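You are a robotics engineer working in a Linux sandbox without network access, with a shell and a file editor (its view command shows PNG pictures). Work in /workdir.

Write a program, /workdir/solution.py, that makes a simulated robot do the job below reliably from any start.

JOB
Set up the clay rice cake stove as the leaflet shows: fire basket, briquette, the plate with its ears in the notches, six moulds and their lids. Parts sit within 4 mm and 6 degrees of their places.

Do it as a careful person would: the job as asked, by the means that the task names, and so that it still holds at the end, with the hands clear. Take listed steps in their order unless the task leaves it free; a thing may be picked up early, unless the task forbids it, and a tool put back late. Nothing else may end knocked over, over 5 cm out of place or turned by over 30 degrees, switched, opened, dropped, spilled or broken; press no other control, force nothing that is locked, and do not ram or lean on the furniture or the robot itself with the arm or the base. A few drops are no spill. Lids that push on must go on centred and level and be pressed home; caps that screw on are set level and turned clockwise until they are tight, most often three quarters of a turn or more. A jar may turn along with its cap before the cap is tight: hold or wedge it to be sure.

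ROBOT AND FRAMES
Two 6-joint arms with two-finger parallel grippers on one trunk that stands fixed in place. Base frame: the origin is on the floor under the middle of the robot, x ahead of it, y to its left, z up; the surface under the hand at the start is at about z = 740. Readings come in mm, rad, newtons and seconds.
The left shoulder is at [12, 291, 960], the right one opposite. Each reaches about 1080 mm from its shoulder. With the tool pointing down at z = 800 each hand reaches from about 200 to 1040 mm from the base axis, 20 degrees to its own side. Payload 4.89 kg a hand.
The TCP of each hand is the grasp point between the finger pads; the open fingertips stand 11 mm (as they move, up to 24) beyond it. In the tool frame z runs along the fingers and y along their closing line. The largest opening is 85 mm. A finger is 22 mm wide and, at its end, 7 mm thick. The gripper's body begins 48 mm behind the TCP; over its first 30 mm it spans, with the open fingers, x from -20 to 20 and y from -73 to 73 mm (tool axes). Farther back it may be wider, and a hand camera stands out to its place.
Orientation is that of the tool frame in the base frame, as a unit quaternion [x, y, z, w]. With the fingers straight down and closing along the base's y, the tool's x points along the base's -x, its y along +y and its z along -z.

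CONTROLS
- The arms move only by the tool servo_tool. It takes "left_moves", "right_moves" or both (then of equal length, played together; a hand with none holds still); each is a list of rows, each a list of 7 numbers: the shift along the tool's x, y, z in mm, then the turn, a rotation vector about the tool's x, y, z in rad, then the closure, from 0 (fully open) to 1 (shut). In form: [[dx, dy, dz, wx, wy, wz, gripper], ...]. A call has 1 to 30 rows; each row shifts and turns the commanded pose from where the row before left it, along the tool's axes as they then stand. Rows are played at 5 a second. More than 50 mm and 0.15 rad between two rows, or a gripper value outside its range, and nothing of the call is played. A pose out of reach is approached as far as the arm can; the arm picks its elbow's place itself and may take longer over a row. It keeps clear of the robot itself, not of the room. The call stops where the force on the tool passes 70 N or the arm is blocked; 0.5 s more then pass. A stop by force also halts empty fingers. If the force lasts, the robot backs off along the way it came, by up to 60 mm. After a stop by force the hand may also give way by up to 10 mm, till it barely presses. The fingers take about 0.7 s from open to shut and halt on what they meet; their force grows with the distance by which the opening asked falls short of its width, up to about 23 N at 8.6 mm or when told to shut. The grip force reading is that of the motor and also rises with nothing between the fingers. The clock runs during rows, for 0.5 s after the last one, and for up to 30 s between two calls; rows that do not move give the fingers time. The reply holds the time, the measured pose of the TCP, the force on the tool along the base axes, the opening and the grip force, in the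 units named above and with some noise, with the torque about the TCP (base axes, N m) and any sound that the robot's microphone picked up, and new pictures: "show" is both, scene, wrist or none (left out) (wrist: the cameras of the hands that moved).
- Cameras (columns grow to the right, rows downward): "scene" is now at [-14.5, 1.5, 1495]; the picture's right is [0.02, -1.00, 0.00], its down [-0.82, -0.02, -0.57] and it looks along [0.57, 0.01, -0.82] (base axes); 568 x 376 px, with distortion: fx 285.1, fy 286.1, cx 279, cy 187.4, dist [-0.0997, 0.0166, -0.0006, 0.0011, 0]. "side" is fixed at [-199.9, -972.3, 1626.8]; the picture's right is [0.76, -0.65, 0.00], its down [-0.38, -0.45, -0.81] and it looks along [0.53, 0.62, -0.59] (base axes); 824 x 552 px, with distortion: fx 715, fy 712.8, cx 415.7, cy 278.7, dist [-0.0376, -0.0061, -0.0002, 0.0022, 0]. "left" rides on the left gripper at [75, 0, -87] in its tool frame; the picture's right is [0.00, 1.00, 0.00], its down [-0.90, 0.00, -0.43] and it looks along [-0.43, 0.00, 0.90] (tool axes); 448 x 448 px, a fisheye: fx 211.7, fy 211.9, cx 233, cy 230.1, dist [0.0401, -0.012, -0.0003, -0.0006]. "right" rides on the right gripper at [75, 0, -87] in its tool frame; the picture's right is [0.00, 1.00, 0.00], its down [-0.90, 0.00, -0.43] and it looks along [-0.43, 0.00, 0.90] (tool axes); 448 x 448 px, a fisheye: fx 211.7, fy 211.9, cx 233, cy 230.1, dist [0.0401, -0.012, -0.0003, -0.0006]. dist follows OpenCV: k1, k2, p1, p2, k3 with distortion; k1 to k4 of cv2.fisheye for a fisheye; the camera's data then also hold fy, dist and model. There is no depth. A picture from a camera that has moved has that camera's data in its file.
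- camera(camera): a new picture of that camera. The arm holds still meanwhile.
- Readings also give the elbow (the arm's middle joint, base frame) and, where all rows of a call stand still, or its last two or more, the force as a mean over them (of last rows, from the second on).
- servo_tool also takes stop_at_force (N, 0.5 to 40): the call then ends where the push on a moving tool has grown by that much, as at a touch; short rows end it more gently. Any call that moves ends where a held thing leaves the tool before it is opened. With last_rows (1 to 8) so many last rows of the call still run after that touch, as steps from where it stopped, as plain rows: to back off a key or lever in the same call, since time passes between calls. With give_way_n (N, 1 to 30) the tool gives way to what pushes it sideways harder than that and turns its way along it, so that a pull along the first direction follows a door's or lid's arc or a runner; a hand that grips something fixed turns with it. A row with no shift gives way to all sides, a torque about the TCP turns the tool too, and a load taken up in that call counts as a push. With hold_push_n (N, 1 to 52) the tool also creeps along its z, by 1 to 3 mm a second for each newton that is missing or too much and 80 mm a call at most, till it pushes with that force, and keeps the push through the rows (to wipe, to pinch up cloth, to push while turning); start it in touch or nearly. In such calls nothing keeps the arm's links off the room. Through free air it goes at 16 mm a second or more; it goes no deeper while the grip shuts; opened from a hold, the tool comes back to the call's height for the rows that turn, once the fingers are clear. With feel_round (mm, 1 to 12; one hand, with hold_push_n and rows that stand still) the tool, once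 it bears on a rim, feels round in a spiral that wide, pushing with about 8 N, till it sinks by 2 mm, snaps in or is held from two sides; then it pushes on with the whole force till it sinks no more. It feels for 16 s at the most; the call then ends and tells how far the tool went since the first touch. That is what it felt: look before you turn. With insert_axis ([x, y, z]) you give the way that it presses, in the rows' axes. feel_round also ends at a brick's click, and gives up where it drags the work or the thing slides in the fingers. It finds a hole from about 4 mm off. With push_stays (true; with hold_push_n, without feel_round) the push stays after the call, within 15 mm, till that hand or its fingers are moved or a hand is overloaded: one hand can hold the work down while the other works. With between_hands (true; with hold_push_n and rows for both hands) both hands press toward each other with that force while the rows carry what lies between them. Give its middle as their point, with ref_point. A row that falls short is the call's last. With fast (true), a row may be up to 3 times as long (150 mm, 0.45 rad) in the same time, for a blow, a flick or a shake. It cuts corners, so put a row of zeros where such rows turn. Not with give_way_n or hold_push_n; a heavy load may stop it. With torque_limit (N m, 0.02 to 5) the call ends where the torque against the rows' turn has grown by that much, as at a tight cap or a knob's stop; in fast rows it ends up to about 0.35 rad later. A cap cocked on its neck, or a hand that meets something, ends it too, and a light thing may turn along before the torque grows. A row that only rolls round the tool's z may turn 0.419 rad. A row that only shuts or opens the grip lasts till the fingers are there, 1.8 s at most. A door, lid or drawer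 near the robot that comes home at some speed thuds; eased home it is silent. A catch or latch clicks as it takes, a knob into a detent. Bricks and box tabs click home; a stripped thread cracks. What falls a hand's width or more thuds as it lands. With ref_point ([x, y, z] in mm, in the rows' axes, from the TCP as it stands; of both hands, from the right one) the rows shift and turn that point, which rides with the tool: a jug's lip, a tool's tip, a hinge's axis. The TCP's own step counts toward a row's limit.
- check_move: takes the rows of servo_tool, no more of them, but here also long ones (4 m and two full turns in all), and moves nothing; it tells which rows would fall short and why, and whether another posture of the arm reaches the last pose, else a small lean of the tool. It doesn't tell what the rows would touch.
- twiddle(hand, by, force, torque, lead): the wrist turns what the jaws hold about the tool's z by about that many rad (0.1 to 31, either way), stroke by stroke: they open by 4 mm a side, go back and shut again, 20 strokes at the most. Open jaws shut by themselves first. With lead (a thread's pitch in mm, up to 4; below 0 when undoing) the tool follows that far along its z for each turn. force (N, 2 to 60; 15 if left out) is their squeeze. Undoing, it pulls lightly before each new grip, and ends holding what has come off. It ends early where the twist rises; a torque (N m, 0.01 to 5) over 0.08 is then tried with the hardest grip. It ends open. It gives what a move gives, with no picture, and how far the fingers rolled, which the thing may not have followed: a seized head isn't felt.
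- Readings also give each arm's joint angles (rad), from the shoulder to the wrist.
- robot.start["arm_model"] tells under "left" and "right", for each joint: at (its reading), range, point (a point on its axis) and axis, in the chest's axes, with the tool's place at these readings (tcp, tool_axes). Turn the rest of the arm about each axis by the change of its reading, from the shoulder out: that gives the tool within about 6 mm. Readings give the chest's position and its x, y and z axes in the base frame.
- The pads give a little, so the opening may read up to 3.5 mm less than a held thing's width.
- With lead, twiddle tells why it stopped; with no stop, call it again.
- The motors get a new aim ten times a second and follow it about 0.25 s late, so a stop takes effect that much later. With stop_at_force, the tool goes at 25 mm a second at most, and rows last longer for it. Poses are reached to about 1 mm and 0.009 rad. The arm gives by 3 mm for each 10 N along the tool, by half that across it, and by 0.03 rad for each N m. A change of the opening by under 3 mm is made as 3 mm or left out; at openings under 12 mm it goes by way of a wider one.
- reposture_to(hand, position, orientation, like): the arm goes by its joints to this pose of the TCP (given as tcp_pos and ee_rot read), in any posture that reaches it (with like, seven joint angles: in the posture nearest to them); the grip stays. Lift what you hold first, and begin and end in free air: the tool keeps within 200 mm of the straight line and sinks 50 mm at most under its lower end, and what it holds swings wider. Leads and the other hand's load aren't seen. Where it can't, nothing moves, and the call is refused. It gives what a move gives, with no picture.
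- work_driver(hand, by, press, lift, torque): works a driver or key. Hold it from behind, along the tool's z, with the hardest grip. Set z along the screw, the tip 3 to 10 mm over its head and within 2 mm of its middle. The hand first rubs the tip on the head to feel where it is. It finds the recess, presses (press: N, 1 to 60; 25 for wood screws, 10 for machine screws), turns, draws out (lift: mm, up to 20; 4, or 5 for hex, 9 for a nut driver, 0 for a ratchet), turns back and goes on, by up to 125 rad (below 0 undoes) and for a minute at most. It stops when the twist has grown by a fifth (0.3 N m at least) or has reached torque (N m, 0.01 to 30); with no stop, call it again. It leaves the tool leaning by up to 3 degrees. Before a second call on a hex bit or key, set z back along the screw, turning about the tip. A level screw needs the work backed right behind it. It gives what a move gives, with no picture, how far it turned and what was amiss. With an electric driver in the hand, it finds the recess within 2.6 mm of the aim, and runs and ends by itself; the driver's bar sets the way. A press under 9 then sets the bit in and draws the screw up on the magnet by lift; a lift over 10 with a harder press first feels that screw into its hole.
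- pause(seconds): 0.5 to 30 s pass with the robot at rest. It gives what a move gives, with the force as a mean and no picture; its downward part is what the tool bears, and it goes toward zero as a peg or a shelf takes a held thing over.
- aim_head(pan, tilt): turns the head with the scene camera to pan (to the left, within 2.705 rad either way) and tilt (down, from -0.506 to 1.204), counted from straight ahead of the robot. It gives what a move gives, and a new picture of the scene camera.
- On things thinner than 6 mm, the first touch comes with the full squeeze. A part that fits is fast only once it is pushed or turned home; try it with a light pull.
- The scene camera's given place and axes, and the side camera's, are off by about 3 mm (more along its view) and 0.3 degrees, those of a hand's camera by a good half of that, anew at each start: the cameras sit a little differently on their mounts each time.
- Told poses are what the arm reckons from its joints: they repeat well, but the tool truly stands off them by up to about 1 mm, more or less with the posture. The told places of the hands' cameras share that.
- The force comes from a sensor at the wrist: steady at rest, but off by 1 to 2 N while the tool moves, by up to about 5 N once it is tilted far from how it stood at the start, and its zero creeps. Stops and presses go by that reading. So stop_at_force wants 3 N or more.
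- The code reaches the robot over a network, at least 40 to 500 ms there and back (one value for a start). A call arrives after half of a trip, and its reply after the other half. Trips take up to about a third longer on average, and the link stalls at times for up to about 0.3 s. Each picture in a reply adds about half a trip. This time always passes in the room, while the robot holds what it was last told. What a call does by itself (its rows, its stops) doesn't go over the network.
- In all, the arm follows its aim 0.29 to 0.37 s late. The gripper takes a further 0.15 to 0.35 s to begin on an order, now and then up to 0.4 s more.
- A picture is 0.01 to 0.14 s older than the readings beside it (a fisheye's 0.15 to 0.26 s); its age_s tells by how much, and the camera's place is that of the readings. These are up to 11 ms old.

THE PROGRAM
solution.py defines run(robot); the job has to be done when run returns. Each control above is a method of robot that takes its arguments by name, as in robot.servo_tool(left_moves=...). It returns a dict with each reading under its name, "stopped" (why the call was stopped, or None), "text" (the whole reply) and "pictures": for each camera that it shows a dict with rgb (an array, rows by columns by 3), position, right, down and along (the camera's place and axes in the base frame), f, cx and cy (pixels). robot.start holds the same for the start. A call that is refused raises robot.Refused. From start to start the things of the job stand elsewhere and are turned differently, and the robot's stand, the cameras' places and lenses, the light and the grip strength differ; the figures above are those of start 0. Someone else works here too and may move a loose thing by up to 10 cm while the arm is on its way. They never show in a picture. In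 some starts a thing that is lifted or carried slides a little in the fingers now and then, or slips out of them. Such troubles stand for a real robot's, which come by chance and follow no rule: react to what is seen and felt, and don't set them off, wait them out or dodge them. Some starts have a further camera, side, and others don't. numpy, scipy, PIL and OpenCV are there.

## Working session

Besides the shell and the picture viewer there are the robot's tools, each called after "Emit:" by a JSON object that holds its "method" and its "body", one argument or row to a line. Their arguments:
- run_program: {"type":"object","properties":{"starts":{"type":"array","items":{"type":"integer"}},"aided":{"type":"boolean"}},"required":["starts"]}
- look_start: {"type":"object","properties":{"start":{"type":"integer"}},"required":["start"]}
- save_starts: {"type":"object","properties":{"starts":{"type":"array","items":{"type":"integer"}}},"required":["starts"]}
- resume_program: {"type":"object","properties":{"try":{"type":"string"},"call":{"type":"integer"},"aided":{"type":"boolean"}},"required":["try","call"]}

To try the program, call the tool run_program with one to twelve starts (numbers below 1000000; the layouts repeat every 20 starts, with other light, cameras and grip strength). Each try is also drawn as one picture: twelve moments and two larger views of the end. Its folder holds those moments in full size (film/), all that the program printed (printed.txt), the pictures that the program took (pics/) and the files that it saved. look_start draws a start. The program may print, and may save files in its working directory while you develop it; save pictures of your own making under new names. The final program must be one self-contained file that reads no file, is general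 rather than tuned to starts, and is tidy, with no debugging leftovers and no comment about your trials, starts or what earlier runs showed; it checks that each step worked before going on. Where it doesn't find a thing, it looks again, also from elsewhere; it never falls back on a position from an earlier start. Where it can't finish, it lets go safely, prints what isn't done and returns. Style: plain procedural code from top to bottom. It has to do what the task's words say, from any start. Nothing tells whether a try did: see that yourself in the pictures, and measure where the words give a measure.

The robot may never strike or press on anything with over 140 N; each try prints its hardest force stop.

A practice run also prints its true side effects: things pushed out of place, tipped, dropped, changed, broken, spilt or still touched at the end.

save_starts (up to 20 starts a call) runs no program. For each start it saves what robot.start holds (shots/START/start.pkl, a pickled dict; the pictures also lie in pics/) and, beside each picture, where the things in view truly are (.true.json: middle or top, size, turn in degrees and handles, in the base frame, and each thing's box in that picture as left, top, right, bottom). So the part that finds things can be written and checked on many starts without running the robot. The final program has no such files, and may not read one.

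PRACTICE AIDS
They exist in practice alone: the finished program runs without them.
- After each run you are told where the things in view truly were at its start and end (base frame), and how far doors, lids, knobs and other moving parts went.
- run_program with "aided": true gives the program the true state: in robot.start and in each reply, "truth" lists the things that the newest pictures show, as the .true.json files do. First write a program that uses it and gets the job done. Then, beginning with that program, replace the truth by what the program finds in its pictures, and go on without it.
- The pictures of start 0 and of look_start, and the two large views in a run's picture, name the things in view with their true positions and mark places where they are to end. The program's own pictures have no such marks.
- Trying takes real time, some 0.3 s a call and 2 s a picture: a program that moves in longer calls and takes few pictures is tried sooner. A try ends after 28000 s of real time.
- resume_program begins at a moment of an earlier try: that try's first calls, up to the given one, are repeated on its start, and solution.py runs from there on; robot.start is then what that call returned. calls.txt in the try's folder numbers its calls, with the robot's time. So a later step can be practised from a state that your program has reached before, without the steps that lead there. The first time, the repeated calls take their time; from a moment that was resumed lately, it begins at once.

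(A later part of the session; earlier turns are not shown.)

```bash
cd /workdir && cat src/c_move.py src/d_find.py
```

```text
# ---------------------------------------------------------------- moving the arms

DOWN = turn(y=180)  # the tool pointing down
FULL_OPENING = 85.2
MOST_LEAN = 58.0
LEAFLET_HEIGHT = 280.0


def split(tool):
    """A tool pose as its position, its turn about the vertical and its lean."""
    upright = tool @ DOWN
    yaw = yaw_of(upright)
    return np.r_[tool[:3, 3], yaw, Rotation.from_matrix((turn(z=-yaw) @ upright)[:3, :3]).as_rotvec(degrees=True)]


def join(values):
    return shift(*values[:3]) @ turn(z=values[3]) @ turn(*values[4:]) @ DOWN


def tool_pose(job, hand):
    pose = shift(*job["reading"][hand + "_tcp_pos"])
    pose[:3, :3] = Rotation.from_quat(job["reading"][hand + "_ee_rot"]).as_matrix()
    return pose


def opening_of(job, hand):
    return job["reading"][hand + "_opening"]


def rows_through(job, hand, poses):
    rows = []
    for before, after in zip([job["aim"][hand]] + poses, poses):
        change = invert(before) @ after
        rows.append([*change[:3, 3].tolist(), *Rotation.from_matrix(change[:3, :3]).as_rotvec().tolist(),
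                     1 - job["opening"][hand] / FULL_OPENING])
    return rows


def move(job, hand, goals, step=45.0, **options):
    """Move in straight lines through poses; tells whether the tool got to the last one."""
    poses = []
    for before, after in zip([job["aim"][hand]] + goals, goals):
        a, b = split(before), split(after)
        count = max(np.linalg.norm(b[:3] - a[:3]) / step, (abs(b[3] - a[3]) + np.linalg.norm(b[4:] - a[4:])) / 8)
        poses += [join(values) for values in np.linspace(a, b, int(count) + 2)[1:]]
    if not options:
        poses += [poses[-1]] * 2
    for first in range(0, len(poses), 30):
        batch = poses[first:first + 30]
        job["reading"] = job["robot"].servo_tool(**{hand + "_moves": rows_through(job, hand, batch)}, **options)
        job["aim"][hand] = batch[-1]
        miss = split(tool_pose(job, hand)) - split(batch[-1])
        if job["reading"]["stopped"] or np.linalg.norm(miss[:3]) > 5 or np.linalg.norm(miss[3:]) > 3:
            job["aim"][hand] = tool_pose(job, hand)
            return False
    return True


def corrected(job, hand, pose):
    """What to aim at to reach a pose close by, given how far the tool now stands off its aim."""
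    return shift(*(job["aim"][hand] - tool_pose(job, hand))[:3, 3]) @ pose


def set_fingers(job, hand, opening):
    job["opening"][hand] = opening
    job["reading"] = job["robot"].servo_tool(**{hand + "_moves": rows_through(job, hand, [job["aim"][hand]] * 2)})


def look(job, hand):
    job["reading"] = {**job["reading"], **job["robot"].camera(camera=hand)}
    return make_view(job["reading"]["pictures"][hand], opening_of(job, hand), job["mount"].get(hand, np.eye(4)))


def in_reach(job, hand, poses):
    """Ask the robot whether the arm can go through these poses."""
    start, first = split(job["aim"][hand]), split(poses[0])
    start[2] = first[2] = max(start[2], first[2] + 20) if np.linalg.norm(start[:2] - first[:2]) < 100 else first[2]
    rows = rows_through(job, hand, [join(values) for values in np.linspace(start, first, 4)[1:]] + poses)
    return "every row is in reach" in job["robot"].check_move(**{hand + "_moves": rows})["text"]


# ---------------------------------------------------------------- room round the hand

def wrist_of(job, hand, tool):
    """Points along the wrist's links, and how hard the pose is for the arm: 0 when easy, inf when out of reach."""
    shoulder = job["shoulder"][hand]
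    knuckle = apply(tool, [0, 0, -242])
    x, y = knuckle[:2] - shoulder[:2]
    inward = -np.sign(shoulder[1])
    heading = np.arctan2(y, x) - inward * np.arcsin(min(134 / np.hypot(x, y), 1))
    forward = np.array([np.cos(heading), np.sin(heading), 0])
    sideways = np.cross([0, 0, 1], forward)
    bend = knuckle - 100 * unit(np.cross(tool[:3, 2], sideways))
    links = [apply(tool, [0, 0, -160]), knuckle, bend, bend - 127 * inward * sideways]
    out = (bend - shoulder) @ forward
    spare = min(815 - np.hypot(out, bend[2] - shoulder[2]), out - 125)
    yaw, lean = split(tool)[3], tilt_of(tool @ DOWN)
    to_wall = job["ground"]["back"] - max(tool[0, 3] + 35, *np.array(links)[:, 0])
    if spare < 0 or to_wall < 70 or lean > MOST_LEAN or max(abs(yaw), abs(yaw - np.degrees(heading))) > 160:
        return np.zeros((0, 3)), np.inf
    points = np.vstack([np.linspace(a, b, 4) for a, b in zip(links, links[1:])])
    return points, 0.5 * max(35 - spare, 0) + 3 * (yaw / 90) ** 2 + 0.3 * lean


@functools.cache
def hand_points(opening):
    return np.vstack([box_points(box, 4 if box[5] > -10 else 12) for box in hand_boxes(opening)])


def gaps(job, points, parts, horizon):
    """The least distance from points to the leaflet and its like, to the table and to each part, up to a horizon."""
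    height = points[:, 2] - TABLE
    found = [np.maximum(ground_at(job["ground"], "room", points), height - LEAFLET_HEIGHT).min(), height.min()]
    for part in parts:
        shape = SHAPES[part["kind"]]
        offsets = points - apply(part["pose"], [0, 0, shape["height"] / 2])
        near = points[np.einsum("ij,ij->i", offsets, offsets) < (shape["size"] + horizon) ** 2]
        if len(near):
            found.append(distance_to(part["kind"], apply(invert(part["pose"]), near))[0].min())
    return np.minimum(found, horizon)


def crowding(job, hand, tool, openings, parts):
    """How little room the hand has as it comes to a pose along its fingers: inf where it would touch."""
    links, strain = wrist_of(job, hand, tool)
    if np.isinf(strain):
        return np.inf
    points = [hand_points(opening) for opening in openings] + [hand_points(max(openings))[::2] - [0, 0, 25]]
    room = gaps(job, apply(tool, np.vstack(points)), parts, 25)
    room[0] = min(room[0], gaps(job, links, [], 75)[0] - 50)
    if room[1:].min() < 0.5 or gaps(job, links, parts, 55)[1:].min() < 51:
        return np.inf
    return np.sum(3 * np.maximum(8 - room, 0) + 0.2 * (25 - room))


def lift_needed(job, hand, tool, points, margin):
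    """How far a pose has to be raised for the hand and what it carries to pass freely."""
    links = wrist_of(job, hand, tool)[0]
    points = apply(tool, points)
    lowest = max(TABLE + job["headroom"] + margin - points[:, 2].min(), 0)
    for lift in np.arange(lowest, lowest + 400, 6):
        if gaps(job, points + [0, 0, lift], job["parts"], margin).min() >= margin:
            if not len(links) or gaps(job, links + [0, 0, lift], job["parts"], 60).min() >= 60:
                break
    return lift


def route(job, hand, goal, load):
    """Poses on a way to the goal that is clear of everything and, with a load, no higher than need be."""
    start, end = split(job["aim"][hand]), split(goal)
    points = hand_points(round(max(opening_of(job, hand), job["opening"][hand])))[::3]
    if load:
        points = np.vstack([points, apply(load["pose"], SHAPES[load["kind"]]["curves"][:, :3])])
    length = np.linalg.norm(end[:2] - start[:2])
    along = np.linspace(0, 1, 2 * int(max(length / 44, np.abs(end[3:] - start[3:]).max() / 8)) + 3)
    routes = []
    for detour in (0, 70, 140):
        stations = start + along[:, None] * (end - start)
        stations[:, 0] -= detour * np.sin(np.pi * along)
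        if load:
            stations[:, 2] = min(start[2], end[2])
        lifts = np.array([lift_needed(job, hand, join(values), points, 16 if load else 35) for values in stations])
        needed = np.where(lifts > 0, stations[:, 2] + lifts, 0)
        height = np.maximum(stations[:, 2], ndimage.maximum_filter1d(needed, 5 if load else 7))
        height[[0, -1]] = np.maximum(height[[0, -1]], (start[2], end[2]))
        height = (height - 1.2 * length * np.abs(along - along[:, None])).max(1)
        stations[:, 2] = np.minimum(np.maximum.accumulate(height), np.maximum.accumulate(height[::-1])[::-1])
        blocked = any(np.isinf(wrist_of(job, hand, join(values))[1]) for values in stations[1:-1])
        routes.append((stations[:, 2].max() + 0.3 * detour + 1000 * blocked, stations))
        if not blocked and (not load or length < 150 or stations[:, 2].max() < max(start[2], end[2]) + 60):
            break
    stations = min(routes, key=lambda entry: entry[0])[1]
    poses = [join(values) for values in stations[::1 if load else 2]]
    # The arm cuts corners, so it rests for a row above each end of the way.
    rise = [poses[0]] * 2 * bool(stations[0, 2] > start[2] + 1)
    fall = [poses[-1], goal] * bool(stations[-1, 2] > end[2] + 1)
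    return rise + poses[1:] + fall


def travel(job, hand, goal, load=None):
    """Go to a pose; tells whether the tool got there. After a bump it draws back upward."""
    if move(job, hand, route(job, hand, goal, load), 35.0 if load else 49.0):
        return True
    if "force" in (job["reading"]["stopped"] or "") or np.linalg.norm(job["reading"][hand + "_contact_force"]) > 15:
        move(job, hand, [shift(z=70) @ job["aim"][hand]], 20.0)
        job["bumps"] += 1
        job["stove moved"] = True
        if job["bumps"] == 3:
            raise Stuck("the hand keeps meeting something in its way")
    return False


def park(job, hand):
    """Move an empty hand out of the way, to its own side."""
    side = np.sign(job["shoulder"][hand][1])
    middle = job["parts"][0]["pose"][1, 3] if job["parts"] else 0.0
    goal = shift(480, side * max(side * middle + 450, 380), TABLE + 330) @ DOWN
    if np.linalg.norm((job["aim"][hand] - goal)[:3, 3]) > 20:
        job["opening"][hand] = FULL_OPENING
        travel(job, hand, goal)


def use(job, hand):
    job["hand"] = hand
    park(job, "left" if hand == "right" else "right")


def look_down(job, hand, spot, height, yaw=0.0):
    """A picture from above a spot, or from as near to that as the hand can get."""
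    tool = shift(*spot[:2], TABLE + height) @ turn(z=yaw) @ shift(x=CAMERA[0, 3]) @ DOWN
    offset = tool[:2, 3] - job["shoulder"][hand][:2]
    tool[:2, 3] += offset * (np.clip(np.linalg.norm(offset), 320, 830) / np.linalg.norm(offset) - 1)
    tool[0, 3] = np.clip(tool[0, 3], 280, job["ground"]["back"] - 130)
    job["opening"][hand] = FULL_OPENING
    travel(job, hand, shift(z=lift_needed(job, hand, tool, hand_points(FULL_OPENING), 14)) @ tool)
    return look(job, hand)

# ---------------------------------------------------------------- keeping track of the parts

COUNT = {"basket": 1, "briquette": 1, "plate": 1, "mould": 6, "lid": 6}


def loose(job, kind=None):
    return [part for part in job["parts"] if not part["seat"] and kind in (None, part["kind"])]


def seated(job, seat):
    return next((part for part in job["parts"] if part["seat"] == seat), None)


def all_but(job, part):
    return [other for other in job["parts"] if other is not part]


def missing(job):
    return [kind for kind, count in COUNT.items() if sum(part["kind"] == kind for part in job["parts"]) < count]


def seat_pose(job, seat):
    """Where a part belongs, given where the parts under it sit."""
    kind, number = seat
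    if kind == "mould":
        plate = seated(job, ("plate", 0))["pose"]
        return plate @ shift(*hole_centres()[number], PLATE_THICK - 17)
    if kind == "lid":
        return seated(job, ("mould", number))["pose"] @ shift(z=24)
    return job["parts"][0]["pose"] @ shift(z={"basket": 44, "briquette": 48, "plate": LEDGE}[kind])


def empty_seats(job):
    """The seats still to fill, in the leaflet's order; of the plate's holes, those far from the right hand first."""
    plate = seated(job, ("plate", 0))
    holes = np.argsort(-apply(plate["pose"], np.c_[hole_centres(), np.zeros(6)])[:, 1]) if plate else range(6)
    seats = [(kind, int(number)) for kind, count in COUNT.items() for number in (holes if count > 1 else [0])]
    return [seat for seat in seats if not seated(job, seat)]


def in_seat(job, views, seat):
    """The part in a seat if the pictures show it sitting right, else None."""
    kind, target = seat[0], seat_pose(job, seat)
    others = all_but(job, seated(job, seat))
    pose, support, _ = fit(kind, target, views, LEVEL, others, (6, 4, 2.5, 2))
    colours = np.mean([colour_match(view, kind, pose, others)[0] for view in views])
    turned = abs(yaw_of(invert(target) @ pose)) * (kind == "plate")
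    tilt = tilt_of(fit(kind, pose, views, NEARLY, others, (4, 2.5, 2))[0]) * (kind != "lid")
    if support < PROOF[kind][0] or colours < 0.8 or apart(pose, target) > 3.2 or max(turned, tilt) > 4.5:
        return None
    # What goes on top is aimed between this part's middle and the middle of its seat.
    return dict(new_part(kind, pose if kind == "plate" else shift(*(pose - target)[:2, 3] / 2) @ target), seat=seat)


def forget(job, part):
    """Drop a part from the list, and note its last place as one to search."""
    job["parts"] = all_but(job, part)
    job["suspects"].append(part["pose"][:3, 3])


def update_parts(job, view, expected=()):
    """Bring the parts that stand on the table up to date from a picture; gives those that it shows."""
    fixed = [part for part in job["parts"] if part["seat"] or part["views"]]
    kinds = [kind for kind, count in COUNT.items() if sum(part["kind"] == kind for part in fixed) < count]
    shown = []
    for new in standing_parts(view, kinds, fixed, expected):
        place = new["pose"][:3, 3]
        if new["range"] > 620 or min(ground_at(job["ground"], layer, place) for layer in ("inland", "room")) <= 0:
            continue
        rivals = [part for part in loose(job) if not part["views"] and overlap(part, new)]
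        same = [part for part in rivals if part["kind"] == new["kind"]]
        if same:
            if new["range"] < 1.3 * same[0]["range"] or apart(new["pose"], same[0]["pose"]) > 8:
                same[0].update(pose=new["pose"], range=new["range"])
            shown.append(same[0])
        elif all(new["range"] < part["range"] for part in rivals):
            for part in rivals:
                job["parts"] = all_but(job, part)
            job["parts"].append(new)
            shown.append(new)
    for part in loose(job):
        if not part["views"] and not any(part is other for other in shown) and bare(view, part, fixed):
            forget(job, part)
    return shown


def hand_for(job, spot):
    """The hand in use if it can look at a spot, else the one nearer to it."""
    far = {hand: np.linalg.norm(spot[:2] - job["shoulder"][hand][:2]) for hand in job["shoulder"]}
    return job["hand"] if far[job["hand"]] < 780 else min(far, key=far.get)


def find_near(job, kind, views, spot):
    """List a missing part if the pictures show it near a spot, any way up; gives places farther off worth a look."""
    known, basket = job["parts"], seated(job, ("basket", 0))
    found, farther = [(None, 0)], []
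    if kind == "plate":
        found.append(best_guess(kind, plate_guesses(views, known, job["ground"], spot), views, known, 14))
    else:
        for place in odd_spots(views, kind, known, job["ground"], spot, 300):
            if np.linalg.norm((place - spot)[:2]) < 170:
                found.append(best_guess(kind, tumbled_guesses(kind, place), views, known, 14))
            else:
                farther.append(place)
    if kind == "briquette" and basket and apart(basket["pose"], shift(*spot)) < 130:
        pose, quality = best_guess(kind, basket_guesses(basket["pose"]), views, known, 6)
        found.append((pose, quality - 0.25))  # the basket's own edges lend some support to any guess
    pose, quality = max(found, key=lambda entry: entry[1])
    if quality > 0.3:
        standing = tilt_of(pose) < 8 and pose[2, 3] < TABLE + 4
        part = new_part(kind, shift(*pose[:2, 3], TABLE) @ turn(z=yaw_of(pose) * (kind == "plate")) if standing else pose)
        if not standing or apart(pose, known[0]["pose"]) < 170:
            part["views"] = views
        known.append(part)
    return farther


def inspect(job, spot):
    """Look at a spot from several sides and list the missing parts near it; gives places farther off worth a look."""
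    hand, brazier = hand_for(job, spot), job["parts"][0]["pose"]
    use(job, hand)
    out = apart(shift(*spot), brazier)
    height = 250 if "plate" in missing(job) else 200 if out < 130 else 150
    views = [look_down(job, hand, spot + offset, height) for offset in circle(65, 0, 3)[:, :3]]
    if 70 < out < 200 and height < 250:  # a part may hide under the brazier's overhang
        outward = (spot - brazier[:3, 3]) * 240 / out
        views += [look_down(job, hand, brazier[:3, 3] + apply(turn(z=yaw), outward), 130) for yaw in (-22, 22)]
    for kind, count in COUNT.items():
        for part in loose(job, kind)[count - sum(bool(seated(job, (kind, n))) for n in range(count)):]:
            job["parts"] = all_but(job, part)
    for part in loose(job):
        if apart(part["pose"], shift(*spot)) < 150:
            pose, quality = rate_pose(part["kind"], part["pose"], views, all_but(job, part), (4, 2, 2))
            if quality < 0.3 or np.linalg.norm((pose - part["pose"])[:3, 3]) > 8:
                job["parts"] = all_but(job, part)
    for seat in empty_seats(job):
        if seat[0] == empty_seats(job)[0][0] and seat[0] in missing(job) and out < 130:
            job["parts"] += filter(None, [in_seat(job, views[:3], seat)])
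    farther = []
    for kind in missing(job):
        for _ in range(COUNT[kind]):
            count = len(job["parts"])
            places = find_near(job, kind, views, spot)
            if len(job["parts"]) == count or kind not in missing(job):
                break
        farther += places * (kind in missing(job))
    return farther


def search(job, kind):
    """Look where parts went missing and, while none of a kind is at hand, over the whole table."""
    for _ in range(3):
        if job["suspects"] and missing(job):
            job["suspects"] += inspect(job, job["suspects"].pop())[::-1]
    job["suspects"] = []
    if loose(job, kind):
        return
    spots = level_grid(job["parts"][0]["pose"][:2, 3], 750, 250, TABLE).reshape(-1, 3)
    spots = spots[ground_at(job["ground"], "inland", spots) > 20]
    spots = spots[ground_at(job["ground"], "room", spots) > -60]
    views = []
    for spot in sorted(spots, key=lambda spot: (spot[1] * job["shoulder"][job["hand"]][1] < 0, abs(spot[1]))):
        use(job, "left" if spot[1] > 0 else "right")
        views.append(look_down(job, job["hand"], spot, 300))
        update_parts(job, views[-1])
        if loose(job, kind):
            return
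    middle = job["parts"][0]["pose"][:3, 3]
    for spot in odd_spots(views, kind, job["parts"], job["ground"], middle, 800) + [*middle + circle(110, 0, 5)[:, :3]]:
        if not loose(job, kind):
            inspect(job, spot)


# ---------------------------------------------------------------- the brazier

def spot_brazier(job, views):
    """The brazier's rough place, from these pictures or else from new ones of the head's camera."""
    for pan in (0.0, 0.5, -0.5, 0.0):
        found = [part for view in views for part in standing_parts(view, ["brazier"])]
        if found:
            return min(found, key=lambda part: part["range"])["pose"]
        for hand in job["aim"]:
            park(job, hand)
        job["reading"] = job["robot"].aim_head(pan=pan, tilt=0.95)
        views = [make_view(job["reading"]["pictures"]["scene"])] + [look(job, hand) for hand in job["aim"]]
    raise Stuck("the brazier is nowhere to be seen")


def measure_brazier(job, hand):
    """Look into the brazier with the hand turned three ways: that gives its pose and the camera's own error."""
    brazier = job["parts"][0]
    use(job, hand)
    job["mount"].pop(hand, None)
    side = np.sign(job["shoulder"][hand][1])
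    for _ in range(3):
        middle = brazier["pose"][:3, 3]
        views = [look_down(job, hand, middle + [ahead, 0, 0], height, yaw)
                 for ahead, height, yaw in ((0, 215, 85 * side), (0, 215, -85 * side), (0, 215, 0), (-50, 160, 0))]
        pose, _, _ = fit("brazier", brazier["pose"], views, LEVEL, reaches=(20, 10, 5))
        pose = pose @ turn(z=best_yaw(views, "brazier", pose))
        pose, support, mount = fit("brazier", pose, views, LEVEL, reaches=(8, 5, 3, 2, 2, 2), mount_freedom=MOUNT)
        if support > 0.6:
            brazier["pose"], job["mount"][hand] = pose, mount
            return [dict(view, pose=view["pose"] @ mount) for view in views]
        brazier["pose"] = spot_brazier(job, views)
    raise Stuck("the brazier can't be measured")


def survey(job):
    """Find the brazier, the leaflet and the loose parts."""
    start = job["robot"].start["pictures"]
    views = [make_view(start[hand], FULL_OPENING) for hand in job["aim"]]
    brazier = new_part("brazier", spot_brazier(job, views + [make_view(start["scene"])]))
    brazier["seat"] = ("brazier", 0)
    job["parts"].append(brazier)
    for hand, aside in (("left", 270), ("right", -330)):
        job["hand"] = hand
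        use(job, hand)
        views.append(look_down(job, hand, brazier["pose"][:3, 3] + [-55, aside, 0], 300))
        job["ground"] = map_ground(views, job["parts"])
    for hand in ("right", "left"):
        views += measure_brazier(job, hand)
    job["ground"] = map_ground(views, job["parts"])
    for view in views:
        update_parts(job, view)
    job["ground"] = map_ground(views, job["parts"])
    job["suspects"] = []


def follow_stove(job, view, load):
    """Check in a picture that the stove stands where it stood, and take up any small difference."""
    anchor = seated(job, ("plate", 0)) or job["parts"][0]
    pose, support, _ = fit(anchor["kind"], anchor["pose"], [view], LEVEL, all_but(job, anchor) + load, (6, 4, 2.5, 2))
    if support < 0.45:
        return False
    change = pose @ invert(anchor["pose"])
    if anchor["kind"] == "brazier":
        change = shift(*(pose - anchor["pose"])[:2, 3])
    for part in job["parts"]:
        if part["seat"]:
            part["pose"] = change @ part["pose"]
    return True


def refind_stove(job, hand):
    """Find the stove again, with all that sits in it, after it was moved."""
    brazier, plate = job["parts"][0], seated(job, ("plate", 0))
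    before = brazier["pose"]
    views = [look_down(job, hand, before[:3, 3] + offset, 260) for offset in circle(50, 0, 3)[:, :3]]
    starts = [shift(*spot, TABLE) for view in views for spot in likely_spots(view, "brazier", 250)[:1]] + [before]
    pose, support, _ = max((fit("brazier", start, views, LEVEL, reaches=(14, 8, 4, 2)) for start in starts),
                           key=lambda entry: entry[1])
    if support < 0.4:
        raise Stuck("the stove is no longer to be seen")
    pose = shift(*pose[:3, 3]) @ turn(z=yaw_of(before))
    if plate:
        above = pose @ invert(before) @ plate["pose"]
        pose = pose @ turn(z=best_yaw(views, "plate", above))
    else:
        pose = fit("brazier", pose @ turn(z=best_yaw(views, "brazier", pose)), views, LEVEL)[0]
    for part in job["parts"]:
        if part["seat"]:
            part["pose"] = pose @ invert(before) @ part["pose"]
```

```bash
cd /workdir && cat src/e_work.py; cat dev/hooks.py; cat dev/x_drop.py
```

```text
# ---------------------------------------------------------------- choosing a grip

# Where the fingers meet a part (radius, height, lean of the wall), its width there, the openings for
# taking it and letting it go, how deep the tips go, and between which tilts of the part the grip serves.
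Grip = collections.namedtuple("Grip", "radius height wall width wide narrow depths tilts")
GRIPS = {
    "basket": [Grip(45.7, 26, 11, 3, 26, 14, (8, 5), (0, 180))],
    "briquette": [Grip(0, 29, 0, 57, 80, 66, (6, 2), (0, 180)), Grip(0, 22, 90, 44, 66, 56, (-4, -12), (65, 115))],
    "plate": [Grip(0, 35, 0, 30.5, 60, 50, (15, 10), (0, 180))],
    "mould": [Grip(0, 23.5, 0, 57.5, 76, 66, (6, 3, 1), (0, 160)), Grip(0, 20, 0, 57.5, 76, 66, (3, 1), (120, 180))],
    "lid": [Grip(0, 27, 0, 16.5, 40, 30, (8, 5, 2), (0, 70)), Grip(0, 7, 0, 56, 76, 68, (8, 5, 2), (25, 180))],
}
# A part that touches higher than this above its seat has met a rim.
PLAY = {"basket": 3.5, "briquette": 8.0, "plate": 7.0, "mould": 6.5, "lid": 3.5}
# A part that is let go on the table with less tilt than this falls back on its foot.
RIGHTS_ITSELF = {"basket": 35, "briquette": 35, "plate": 5, "mould": 35, "lid": 55}
HOVER = 45.0
UPRIGHT = 25.0  # a part that leans more is first stood on the table


def realign(old, new):
    """The new pose of a round part, with no turn about its own axis from the old one."""
    return new @ turn(z=-yaw_of(invert(old) @ new))


def free_spot(job, hand, kind, near):
    """A roomy place on the table, in easy reach, where a part can be stood for a moment."""
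    spots = level_grid(near, 400, 20, TABLE).reshape(-1, 3)
    room = np.minimum(ground_at(job["ground"], "room", spots), ground_at(job["ground"], "inland", spots) + 70)
    for part in job["parts"]:
        tall = 50 * (part["kind"] == "brazier")
        gap = np.linalg.norm(spots[:, :2] - part["pose"][:2, 3], axis=1) - SHAPES[part["kind"]]["radius"] - tall
        room = np.minimum(room, gap)
    room -= SHAPES[kind]["radius"]
    far = np.linalg.norm(spots[:, :2] - job["shoulder"][hand][:2], axis=1)
    cost = 4 * np.maximum(110 - room, 0) + 0.5 * np.linalg.norm(spots[:, :2] - near[:2], axis=1)
    cost += 2 * np.maximum(np.abs(far - 560) - 130, 0)
    cost += 1e4 * (ground_at(job["ground"], "inland", spots) < SHAPES[kind]["radius"] + 20)
    return spots[cost.argmin()]


def ranked(options, further_cost):
    """Options (cost, value) by their whole cost; the further cost is worked out only where it can matter."""
    rated, best = [], np.inf
    for cost, value in sorted(options, key=lambda option: option[0]):
        if cost < best:
            rated.append((cost + further_cost(value), value))
            best = min(best, rated[-1][0])
    return sorted((option for option in rated if option[0] < np.inf), key=lambda option: option[0])


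def placings(job, hand, load, seat, spot):
    """The poses in which a held part can be put in its seat or, with no seat, on a spot of the table."""
    kind, grip, tool_in_part = load["kind"], load["grip"], invert(load["pose"])
    if seat:
        poses = [(0, seat_pose(job, seat) @ turn(z=yaw)) for yaw in range(0, 360, 180 if kind == "plate" else 15)]
    else:
        poses = []
        for lie in [turn(y=tilt) for tilt in range(-170, 181, 10)] + [turn(x=90), turn(x=-90)]:
            if tilt_of(lie @ tool_in_part @ DOWN) < MOST_LEAN:
                cost = 2.5 * tilt_of(lie) + 200 * (tilt_of(lie) > RIGHTS_ITSELF[kind])
                lowest = apply(lie, SHAPES[kind]["curves"][:, :3])[:, 2].min()
                poses += [(cost, shift(*spot) @ turn(z=yaw) @ shift(z=-lowest) @ lie) for yaw in range(0, 360, 30)]
    options = [(cost + wrist_of(job, hand, pose @ tool_in_part)[1], pose) for cost, pose in poses]
    return ranked(options, lambda pose: crowding(job, hand, shift(z=3) @ pose @ tool_in_part,
                                                 (grip.narrow, grip.width), job["parts"]))


def plan_grasp(job, hand, part, seat):
    """The grip, and the part's pose in the hand, that suit both the taking and the putting down."""
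    kind, tilt = part["kind"], tilt_of(part["pose"])
    rest = dict(job, parts=all_but(job, part))
    spot = free_spot(rest, hand, kind, part["pose"][:3, 3])
    heading = np.degrees(np.arctan2(part["pose"][1, 2], part["pose"][0, 2])) * (tilt > 1)
    pose = part["pose"] if kind == "plate" else realign(turn(z=heading) @ turn(y=tilt), part["pose"])
    options = []
    for grip in GRIPS[kind]:
        if not grip.tilts[0] <= tilt <= grip.tilts[1]:
            continue
        for pitch in range(-170, 181, 10) if tilt > UPRIGHT else (0, -15, 15, -30, 30, -42, 42):
            for depth in grip.depths:
                tool = (shift(0, grip.radius, grip.height) @ turn(x=-grip.wall) @ turn(y=pitch) @ DOWN
                        @ shift(z=depth - tip_reach(grip.width)))
                if distance_to(kind, apply(tool, hand_points(grip.width + 6)))[0].min() < 0.5:
                    continue
                for yaw in range(0, 360, 15):
                    if tilt > UPRIGHT and abs((pose @ turn(z=yaw) @ tool)[2, 1]) > 0.4:
                        continue
                    strain = wrist_of(job, hand, pose @ turn(z=yaw) @ tool)[1] + 4 * (grip.depths[0] - depth)
                    for wide in (grip.wide, grip.narrow):
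                        in_hand = invert(turn(z=yaw * (kind == "plate")) @ tool)
                        load = {"kind": kind, "grip": grip, "pose": in_hand}
                        options.append((strain + 25 * (wide < grip.wide), (load, pose @ turn(z=yaw) @ tool, wide)))
    place_costs = {}

    def further_cost(option):
        load, tool, wide = option
        cost = crowding(job, hand, tool, (wide, load["grip"].width), rest["parts"])
        cost += 30 * sum(np.allclose(split(tool), split(before), 0, 20) for before in job["tried"])
        key = load["pose"].tobytes()
        if cost < np.inf and key not in place_costs:
            direct = placings(rest, hand, load, seat, spot) if tilt <= UPRIGHT else []
            via_table = [] if direct else placings(rest, hand, load, None, spot)
            place_costs[key] = direct[0][0] if direct else 100 + via_table[0][0] if via_table else np.inf
        return cost + place_costs.get(key, 0)

    for _, (load, tool, wide) in ranked(options, further_cost)[:20]:
        if in_reach(job, hand, [tool @ shift(z=-HOVER), tool]):
            return dict(load, direct=tilt <= UPRIGHT), tool, wide
    return None


# ---------------------------------------------------------------- taking and placing

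def take(job, hand, part, load, tool, wide):
    """Look at a part from close by, grip it and lift it; tells whether the hand holds it."""
    kind, planned = part["kind"], part["pose"]
    job["tried"].append(tool)
    job["opening"][hand] = wide
    if not travel(job, hand, tool @ shift(z=-HOVER)):
        return False
    view = look(job, hand)
    if part["views"]:
        part["pose"], quality = rate_pose(kind, planned, part["views"] + [view] * 2, all_but(job, part), (5, 3, 2, 2))
        there = quality > 0.25 and colour_match(view, kind, part["pose"], all_but(job, part))[0] > 0.6
    else:
        part["range"] = np.inf
        there = any(part is other for other in update_parts(job, view, [part]))
    if not there:
        forget(job, part)
        return False
    pose = part["pose"] if kind == "plate" else realign(planned, part["pose"])
    tool = pose @ invert(planned) @ tool
    if apart(pose, planned) > 15 or np.isinf(crowding(job, hand, tool, (wide,), all_but(job, part))):
        return False
    tool = corrected(job, hand, tool)
    above = tool @ shift(z=-HOVER + 5)
    reached = move(job, hand, [above, tool], 10.0, stop_at_force=6)
    if reached:
        set_fingers(job, hand, 0)
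    forget(job, part)
    if not reached or abs(opening_of(job, hand) - load["grip"].width - 1) > 4.5:
        set_fingers(job, hand, wide)
        move(job, hand, [above])
        return False
    load["width"] = opening_of(job, hand)
    job["suspects"].pop()
    job["tried"].pop()
    job["load"] = load
    overhung = pose[2, 3] < TABLE + 40 and 80 < apart(pose, job["parts"][0]["pose"]) < 126 + SHAPES[kind]["radius"]
    move(job, hand, [tool @ shift(z=-60) if overhung else shift(z=25) @ tool], 15.0)
    return check_load(job, hand) is not None


def check_load(job, hand):
    """See how the part lies in the hand; gives the picture, or None once the hand is empty."""
    load = job["load"]
    kind, view, tool = load["kind"], look(job, hand), tool_pose(job, hand)
    expected = tool @ load["pose"]
    if abs(opening_of(job, hand) - load["width"]) > 3.5 or opening_of(job, hand) < 2.5:
        print(f"The {kind} has slipped out of the hand; looking for it.")
        job["suspects"].append(expected[:3, 3])
        job["load"] = None
        return None
    pads = tool @ shift(z=tip_reach(load["width"]) - 8)
    firm, slid = (fit(kind, shift(z=-slide) @ expected, [view], IN_HAND, job["parts"], frame=pads) for slide in (0, 6))
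    pose, support, _ = slid if slid[1] > firm[1] + 0.1 else firm
    if support > 0.4:
        load["pose"] = invert(tool) @ (pose if kind == "plate" else realign(expected, pose))
    elif colour_match(view, kind, expected, job["parts"])[0] < 0.8:
        load["direct"] = False
    return view


def release(job, hand):
    """Open the fingers and draw them off the part."""
    set_fingers(job, hand, job["load"]["grip"].narrow)
    job["load"] = None
    move(job, hand, [job["aim"][hand] @ shift(z=-HOVER)], 25.0)


def lower(job, hand, goal):
    """Go down to a pose and a little beyond until the part touches; gives how far above the pose that was."""
    top = max(job["aim"][hand][2, 3] - goal[2, 3] - 2, 18)
    for heights in ((top, 16), (15, *range(8, -9, -2))):
        aim = corrected(job, hand, goal)
        if not move(job, hand, [shift(z=z) @ aim for z in heights], 10.0, stop_at_force=4):
            break
    return tool_pose(job, hand)[2, 3] - goal[2, 3]


def let_go(job, hand):
    """Set the held part down on whatever is under it, and note the place."""
    load, tool = job["load"], job["aim"][hand]
    lowest = apply(tool @ load["pose"], SHAPES[load["kind"]]["curves"][:, :3])[:, 2].min()
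    lower(job, hand, shift(z=TABLE - lowest) @ tool)
    job["suspects"].append((tool_pose(job, hand) @ load["pose"])[:3, 3])
    release(job, hand)


def carry(job, hand, seat):
    """Carry the held part to above its seat, or with none above a free spot; gives the pose that it is to get."""
    load = job["load"]
    spot = free_spot(job, hand, load["kind"], (job["aim"][hand] @ load["pose"])[:3, 3])
    for _, pose in placings(job, hand, load, seat, spot)[:12]:
        rise = max(40 if load["kind"] == "lid" else 25, TABLE + 135 - pose[2, 3]) if seat else 25
        tool = pose @ invert(load["pose"])
        if in_reach(job, hand, [shift(z=rise) @ tool, tool]):
            travel(job, hand, shift(z=rise) @ tool, load)
            return pose
    return None


def stand_on_table(job, hand):
    """Set the held part down on a free spot, as upright as the hand can."""
    pose = carry(job, hand, None)
    if check_load(job, hand) is None:
        return
    if pose is not None and apart(tool_pose(job, hand) @ job["load"]["pose"], pose) < 15:
        move(job, hand, [shift(z=20) @ pose @ invert(job["load"]["pose"])], 15.0)
    let_go(job, hand)


def put(job, hand, seat):
    """Bring the held part to its seat, feel it home and let it go; tells whether it got so far."""
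    load = job["load"]
    pose = carry(job, hand, seat)
    for _ in range(3 if pose is not None else 0):
        offset = invert(seat_pose(job, seat)) @ pose
        view = check_load(job, hand)
        if view is None:
            return False
        held = tool_pose(job, hand) @ load["pose"]
        if apart(held, pose) > 15 or not load["direct"]:
            break
        if not follow_stove(job, view, [new_part(load["kind"], held)]):
            job["stove moved"] = True
            break
        pose = seat_pose(job, seat) @ offset
        goal, above = pose @ invert(load["pose"]), job["aim"][hand]
        gap = lower(job, hand, goal)
        if abs(opening_of(job, hand) - load["width"]) < 3.5 and gap < PLAY[load["kind"]]:
            release(job, hand)
            return True
        move(job, hand, [shift(z=above[2, 3] - job["aim"][hand][2, 3]) @ job["aim"][hand]], 15.0)
    job["suspects"].append(seat_pose(job, seat)[:3, 3])
    stand_on_table(job, hand)
    return False


def fill_seat(job, seat):
    """One try at getting a part into its seat."""
    kind, brazier = seat[0], job["parts"][0]
    if job.pop("stove moved", False):
        refind_stove(job, job["hand"])
    search(job, kind)
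    if not loose(job, kind):
        raise Stuck(f"no loose {kind} is to be seen")
    part = min(loose(job, kind), key=lambda part: apart(part["pose"], brazier["pose"]) + 400 * part["failures"]
               - 300 * bool(part["views"]))
    if part["failures"] == 6:
        raise Stuck(f"the {kind} lies where neither hand can take it")
    job["headroom"] = max(SHAPES[other["kind"]]["height"] for other in loose(job))
    hands = ("right", "left") if (kind in ("mould", "lid")) != (part["failures"] % 3 == 2) else ("left", "right")
    if 520 < part["range"] < np.inf:
        use(job, hands[0])
        if not any(part is other for other in update_parts(job, look_down(job, hands[0], part["pose"][:3, 3], 200))):
            forget(job, part)
            return
    for hand in hands:
        use(job, hand)
        plan = plan_grasp(job, hand, part, seat)
        if plan:
            break
    if not plan or not take(job, hand, part, *plan):
        part["failures"] += 1
        return
    if not job["load"]["direct"]:
        stand_on_table(job, hand)
    elif put(job, hand, seat):
        part = in_seat(job, [look(job, hand)], seat)
        if part:
            job["parts"].append(part)
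        else:
            job["suspects"].append(seat_pose(job, seat)[:3, 3])


def review(job, kind):
    """Look over all the moulds or lids together, and give up the seats where one has come adrift."""
    hand = job["hand"]
    view = look_down(job, hand, job["parts"][0]["pose"][:3, 3], 210)
    follow_stove(job, view, [])
    for seat in [(kind, number) for number in range(COUNT[kind])]:
        spot = seat_pose(job, seat)[:3, 3]
        if in_seat(job, [view], seat) is None and in_seat(job, [look_down(job, hand, spot, 180)], seat) is None:
            forget(job, seated(job, seat))


def run(robot):
    hands = ("left", "right")
    job = {"robot": robot, "reading": robot.start, "parts": [], "suspects": [], "tried": [], "mount": {}, "hand": "left",
           "bumps": 0, "load": None, "headroom": SHAPES["plate"]["height"], "opening": dict.fromkeys(hands, FULL_OPENING),
           "shoulder": {hand: np.add(robot.start["chest position"], robot.start["arm_model"][hand]["point"][0])
                        for hand in hands}}
    job["aim"] = {hand: tool_pose(job, hand) for hand in hands}
    job["ground"] = map_ground([make_view(robot.start["pictures"][hand], FULL_OPENING) for hand in hands], [])
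    try:
        survey(job)
        for _ in range(60):
            if not empty_seats(job):
                break
            kind, number = empty_seats(job)[0]
            fill_seat(job, (kind, number))
            if COUNT[kind] > 1 and all(seat[0] != kind for seat in empty_seats(job)):
                review(job, kind)
    except (Stuck, robot.Refused) as trouble:
        print("Stopping:", trouble)
    if job["load"]:
        let_go(job, job["hand"])
    for hand in hands:
        park(job, hand)
    left = collections.Counter(kind for kind, _ in empty_seats(job))
    print("Not in place: " + ", ".join(f"{count} x {kind}" for kind, count in left.items()) if left
          else "The stove is set up.")


# ======================= development hooks (not part of the final program)
import pickle as _pk, time as _tm
np.set_printoptions(precision=1, suppress=True, linewidth=200)
_N = {'fire basket': 'basket', 'charcoal briquette': 'briquette', 'mould plate': 'plate', 'clay mould': 'mould', 'clay lid': 'lid', 'clay brazier': 'brazier'}
_LOG = []; _J = {}; _SH = []
def _log(*a):
    _LOG.append('%6.1f ' % _J['job']['reading']['clock'] + ' '.join(str(x) for x in a))
def _terr(job, kind, pose):
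    c = apply(pose, [0, 0, SHAPES[kind]['height'] / 2])
    T = [t for t in job['reading'].get('truth') or [] if _N.get(t['name']) == kind]
    if not T: return 'no truth'
    t = min(T, key=lambda t: np.linalg.norm(c - t['centre']))
    return 'err %s tilt %.0f/%s' % (c - t['centre'], tilt_of(pose), t['tilt']) + (' yaw %.1f' % ((yaw_of(pose) - t['yaw'] + 90) % 180 - 90) if kind in ('plate', 'brazier') else '')
def _wrap(name, after):
    f = globals()[name]
    def g(*a, **k):
        t = _tm.process_time(); r = f(*a, **k)
        try: after(r, _tm.process_time() - t, *a, **k)
        except Exception as e: _LOG.append('hook error %s %r' % (name, e))
        return r
    globals()[name] = g
_survey = survey
def survey(job):
    _J['job'] = job; _survey(job)
    _log('survey', collections.Counter(p['kind'] for p in job['parts']), _terr(job, 'brazier', job['parts'][0]['pose']))
_wrap('move', lambda r, t, job, hand, goals, *a, **k: _log('   move', hand, r, len(goals), split(goals[-1]), 'top %.0f' % max(g[2, 3] for g in goals), 'miss', split(tool_pose(job, hand)) - split(goals[-1]), 'F', job['reading'][hand + '_contact_force'], 'op', opening_of(job, hand), (job['reading']['stopped'] or '')[:90]))
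_wrap('look', lambda r, t, job, hand: _SH.append((job['reading']['clock'], hand, job['reading']['pictures'][hand], job['reading'].get('truth'), tool_pose(job, hand), opening_of(job, hand), job['mount'].get(hand), [dict(p, views=bool(p['views'])) for p in job['parts']])))
_wrap('measure_brazier', lambda r, t, job, hand: _log('mount', hand, job['mount'][hand][:3, 3], Rotation.from_matrix(job['mount'][hand][:3, :3]).as_rotvec(degrees=True) * 10, _terr(job, 'brazier', job['parts'][0]['pose'])))
_wrap('plan_grasp', lambda r, t, job, hand, part, seat: _log('PLAN', seat, hand, part['pose'][:3, 3], 'tilt %.0f' % tilt_of(part['pose']), r and (split(r[1]), r[2], r[0]['direct']), 'cpu %.1f' % t))
_wrap('in_reach', lambda r, t, job, hand, poses: r or _log('   out of reach', split(poses[-1])))
_wrap('take', lambda r, t, job, hand, part, *a: _log('take', r, part['pose'][:3, 3], 'cpu %.1f' % t))
_wrap('check_load', lambda r, t, job, hand: _log('  load', r is not None and (job['load']['pose'][:3, 3], job['load']['pose'][:2, 2] * 57.3, _terr(job, job['load']['kind'], tool_pose(job, hand) @ job['load']['pose']), 'sup %.2f' % _J['sup'])))
_wrap('fit', lambda r, t, *a, **k: _J.update(sup=r[1], sups=(_J.get('sups', []) + [round(r[1], 2)])[-2:]))
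_wrap('follow_stove', lambda r, t, job, view, load: _log('  stove', r, 'sup %.2f' % _J['sup'], _terr(job, *[(seated(job, ('plate', 0)) or job['parts'][0])[k] for k in ('kind', 'pose')])))
_wrap('lower', lambda r, t, job, hand, goal: _log('  gap %.1f' % r))
_wrap('in_seat', lambda r, t, job, views, seat: _log('  seat', seat, r is not None and ((r['pose'] - seat_pose(job, seat))[:2, 3] * (1 + (seat[0] != 'plate')), _terr(job, seat[0], r['pose'])), _J['sups'], 'target', _terr(job, seat[0], seat_pose(job, seat))))
_wrap('best_guess', lambda r, t, kind, guesses, views, *a: _log('  lying', kind, guesses[0][:3, 3], r[0][:3, 3], 'q %.2f' % r[1], _terr(_J['job'], kind, r[0]), 'cpu %.1f' % t))
_wrap('find_near', lambda r, t, job, kind, views, spot: _J.update(nv=len(views)))
_wrap('inspect', lambda r, t, job, spot: _log('INSPECT', spot, 'views', _J.pop('nv', 3), 'missing', missing(job), 'farther', len(r)))
_wrap('forget', lambda r, t, job, part: _log('   forget', part['kind'], part['pose'][:3, 3]))
_wrap('refind_stove', lambda r, t, job, hand: _log('REFIND', _terr(job, 'brazier', job['parts'][0]['pose'])))
_wrap('let_go', lambda r, t, job, hand: _log('LET GO'))
#EXTRA
_run = run
def run(robot):
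    try:
        _run(robot)
    finally:
        open('log.txt', 'w').write('\n'.join(_LOG) + '\n')
        _pk.dump(_SH, open('shots.pkl', 'wb'))
# practice only: let parts fall on the way, to exercise the recovery
_travel0 = travel; _done = set()
def travel(job, hand, goal, load=None):
    if 'rng' not in _J: _J['rng'] = np.random.default_rng(int(job['robot'].start['pictures']['left']['rgb'].sum()))
    rng = _J['rng']; seat = empty_seats(job)[0] if load else None
    if not load or seat in _done or not load['direct']:
        return _travel0(job, hand, goal, load)
    _done.add(seat)
    if rng.random() > P_DROP[seat[0]]:
        return _travel0(job, hand, goal, load)
    poses = route(job, hand, goal, load); f = rng.uniform(0.15, 1.0); n = max(int(f * len(poses)), 2)
    lean = rng.choice([0, 0, 0, 20, -20, -35]) * (seat[0] != 'plate')
    part = [p for p in poses[:n]]
    part[-1] = shift(z=abs(lean) / 2) @ part[-1] @ turn(y=lean)
    move(job, hand, part, 35.0)
    set_fingers(job, hand, min(opening_of(job, hand) + 18, 85)); move(job, hand, [shift(z=40) @ job['aim'][hand]]); set_fingers(job, hand, 0)
    _log('NOTE drop', seat, 'f %.2f' % f, 'lean', lean, part[-1][:3, 3])
    return False
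P_DROP = {'basket': .2, 'briquette': .4, 'plate': .8, 'mould': .3, 'lid': .5}
```

```bash
cd /workdir && ls runs | tail -30; cat dev/logsum.py; ls runs/015*/ | head -40
```

```text
010_start6
011_start0
012_start21
012_start22
012_start23
012_start24
012_start25
012_start27
012_start28
012_start29
013_start30
013_start31
013_start32
013_start34
013_start35
013_start36
014_start37
014_start38
014_start39
014_start40
014_start42
014_start43
015_start38
015_start40
015_start42
015_start44
015_start45
015_start46
015_start47
015_start48
import sys,re,glob,numpy as np,collections
np.set_printoptions(precision=2,suppress=True,linewidth=200)
G=collections.defaultdict(list); 
for d in sorted(sum([glob.glob('/workdir/runs/'+a+'*') for a in sys.argv[1:]],[])):
    try: L=open(d+'/log.txt').read().splitlines()
    except Exception: print(d,'no log'); continue
    print('==',d.split('/')[-1],len(L),L[-1][:7]); kind=None; prev=None
    for l in L:
        m=re.search(r"PLAN \('(\w+)'",l)
        if m: kind=m.group(1); prev=None
        m=re.search(r'gap (\S+)',l)
        if m: G[kind,'gap'].append(float(m.group(1)))
        m=re.search(r"load \(array\(\[(.*?)\]\), array\(\[(.*?)\]\).*sup ([\d.]+)",l)
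        if m:
            G[kind,'load sup'].append(float(m.group(3))); p=np.array(eval(m.group(1)+','+m.group(2)))
            if prev is not None and (np.abs(p-prev)>[2,2,2,4,4]).any(): print('  slide',kind,l[:7],p-prev)
            prev=p
        m=re.search(r'stove True sup ([\d.]+)',l)
        if m: G[kind,'stove sup'].append(float(m.group(1)))
        m=re.search(r"seat \('(\w+)'.*\(array\(\[(.*?)\]\).*\[([\d.]+), ([\d.]+)\] target",l)
        if m: G[m.group(1),'seat sup'].append(float(m.group(3))); G[m.group(1),'seat off'].append(np.hypot(*eval(m.group(2))))
        bad=('move' in l and 'False' in l and 'as much as was asked' not in l) or ('move' not in l and 'False' in l and 'PLAN' not in l) or re.search('INSPECT|lying|REFIND|LET GO|out of reach|hook error|survey|None cpu|False_|NOTE',l)
        if bad: print('  ',l[:230])
for k in sorted(G): print(k,len(G[k]),np.percentile(G[k],[0,5,50,95,100]))
runs/015_start38/:
calls.txt
film
film.png
log.txt
pics
printed.txt
shots.pkl
solution.py

runs/015_start40/:
calls.txt
film
film.png
log.txt
pics
printed.txt
shots.pkl
solution.py

runs/015_start42/:
calls.txt
film
film.png
log.txt
pics
printed.txt
shots.pkl
solution.py

runs/015_start44/:
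calls.txt
film
film.png
log.txt
pics
printed.txt
shots.pkl
solution.py
```

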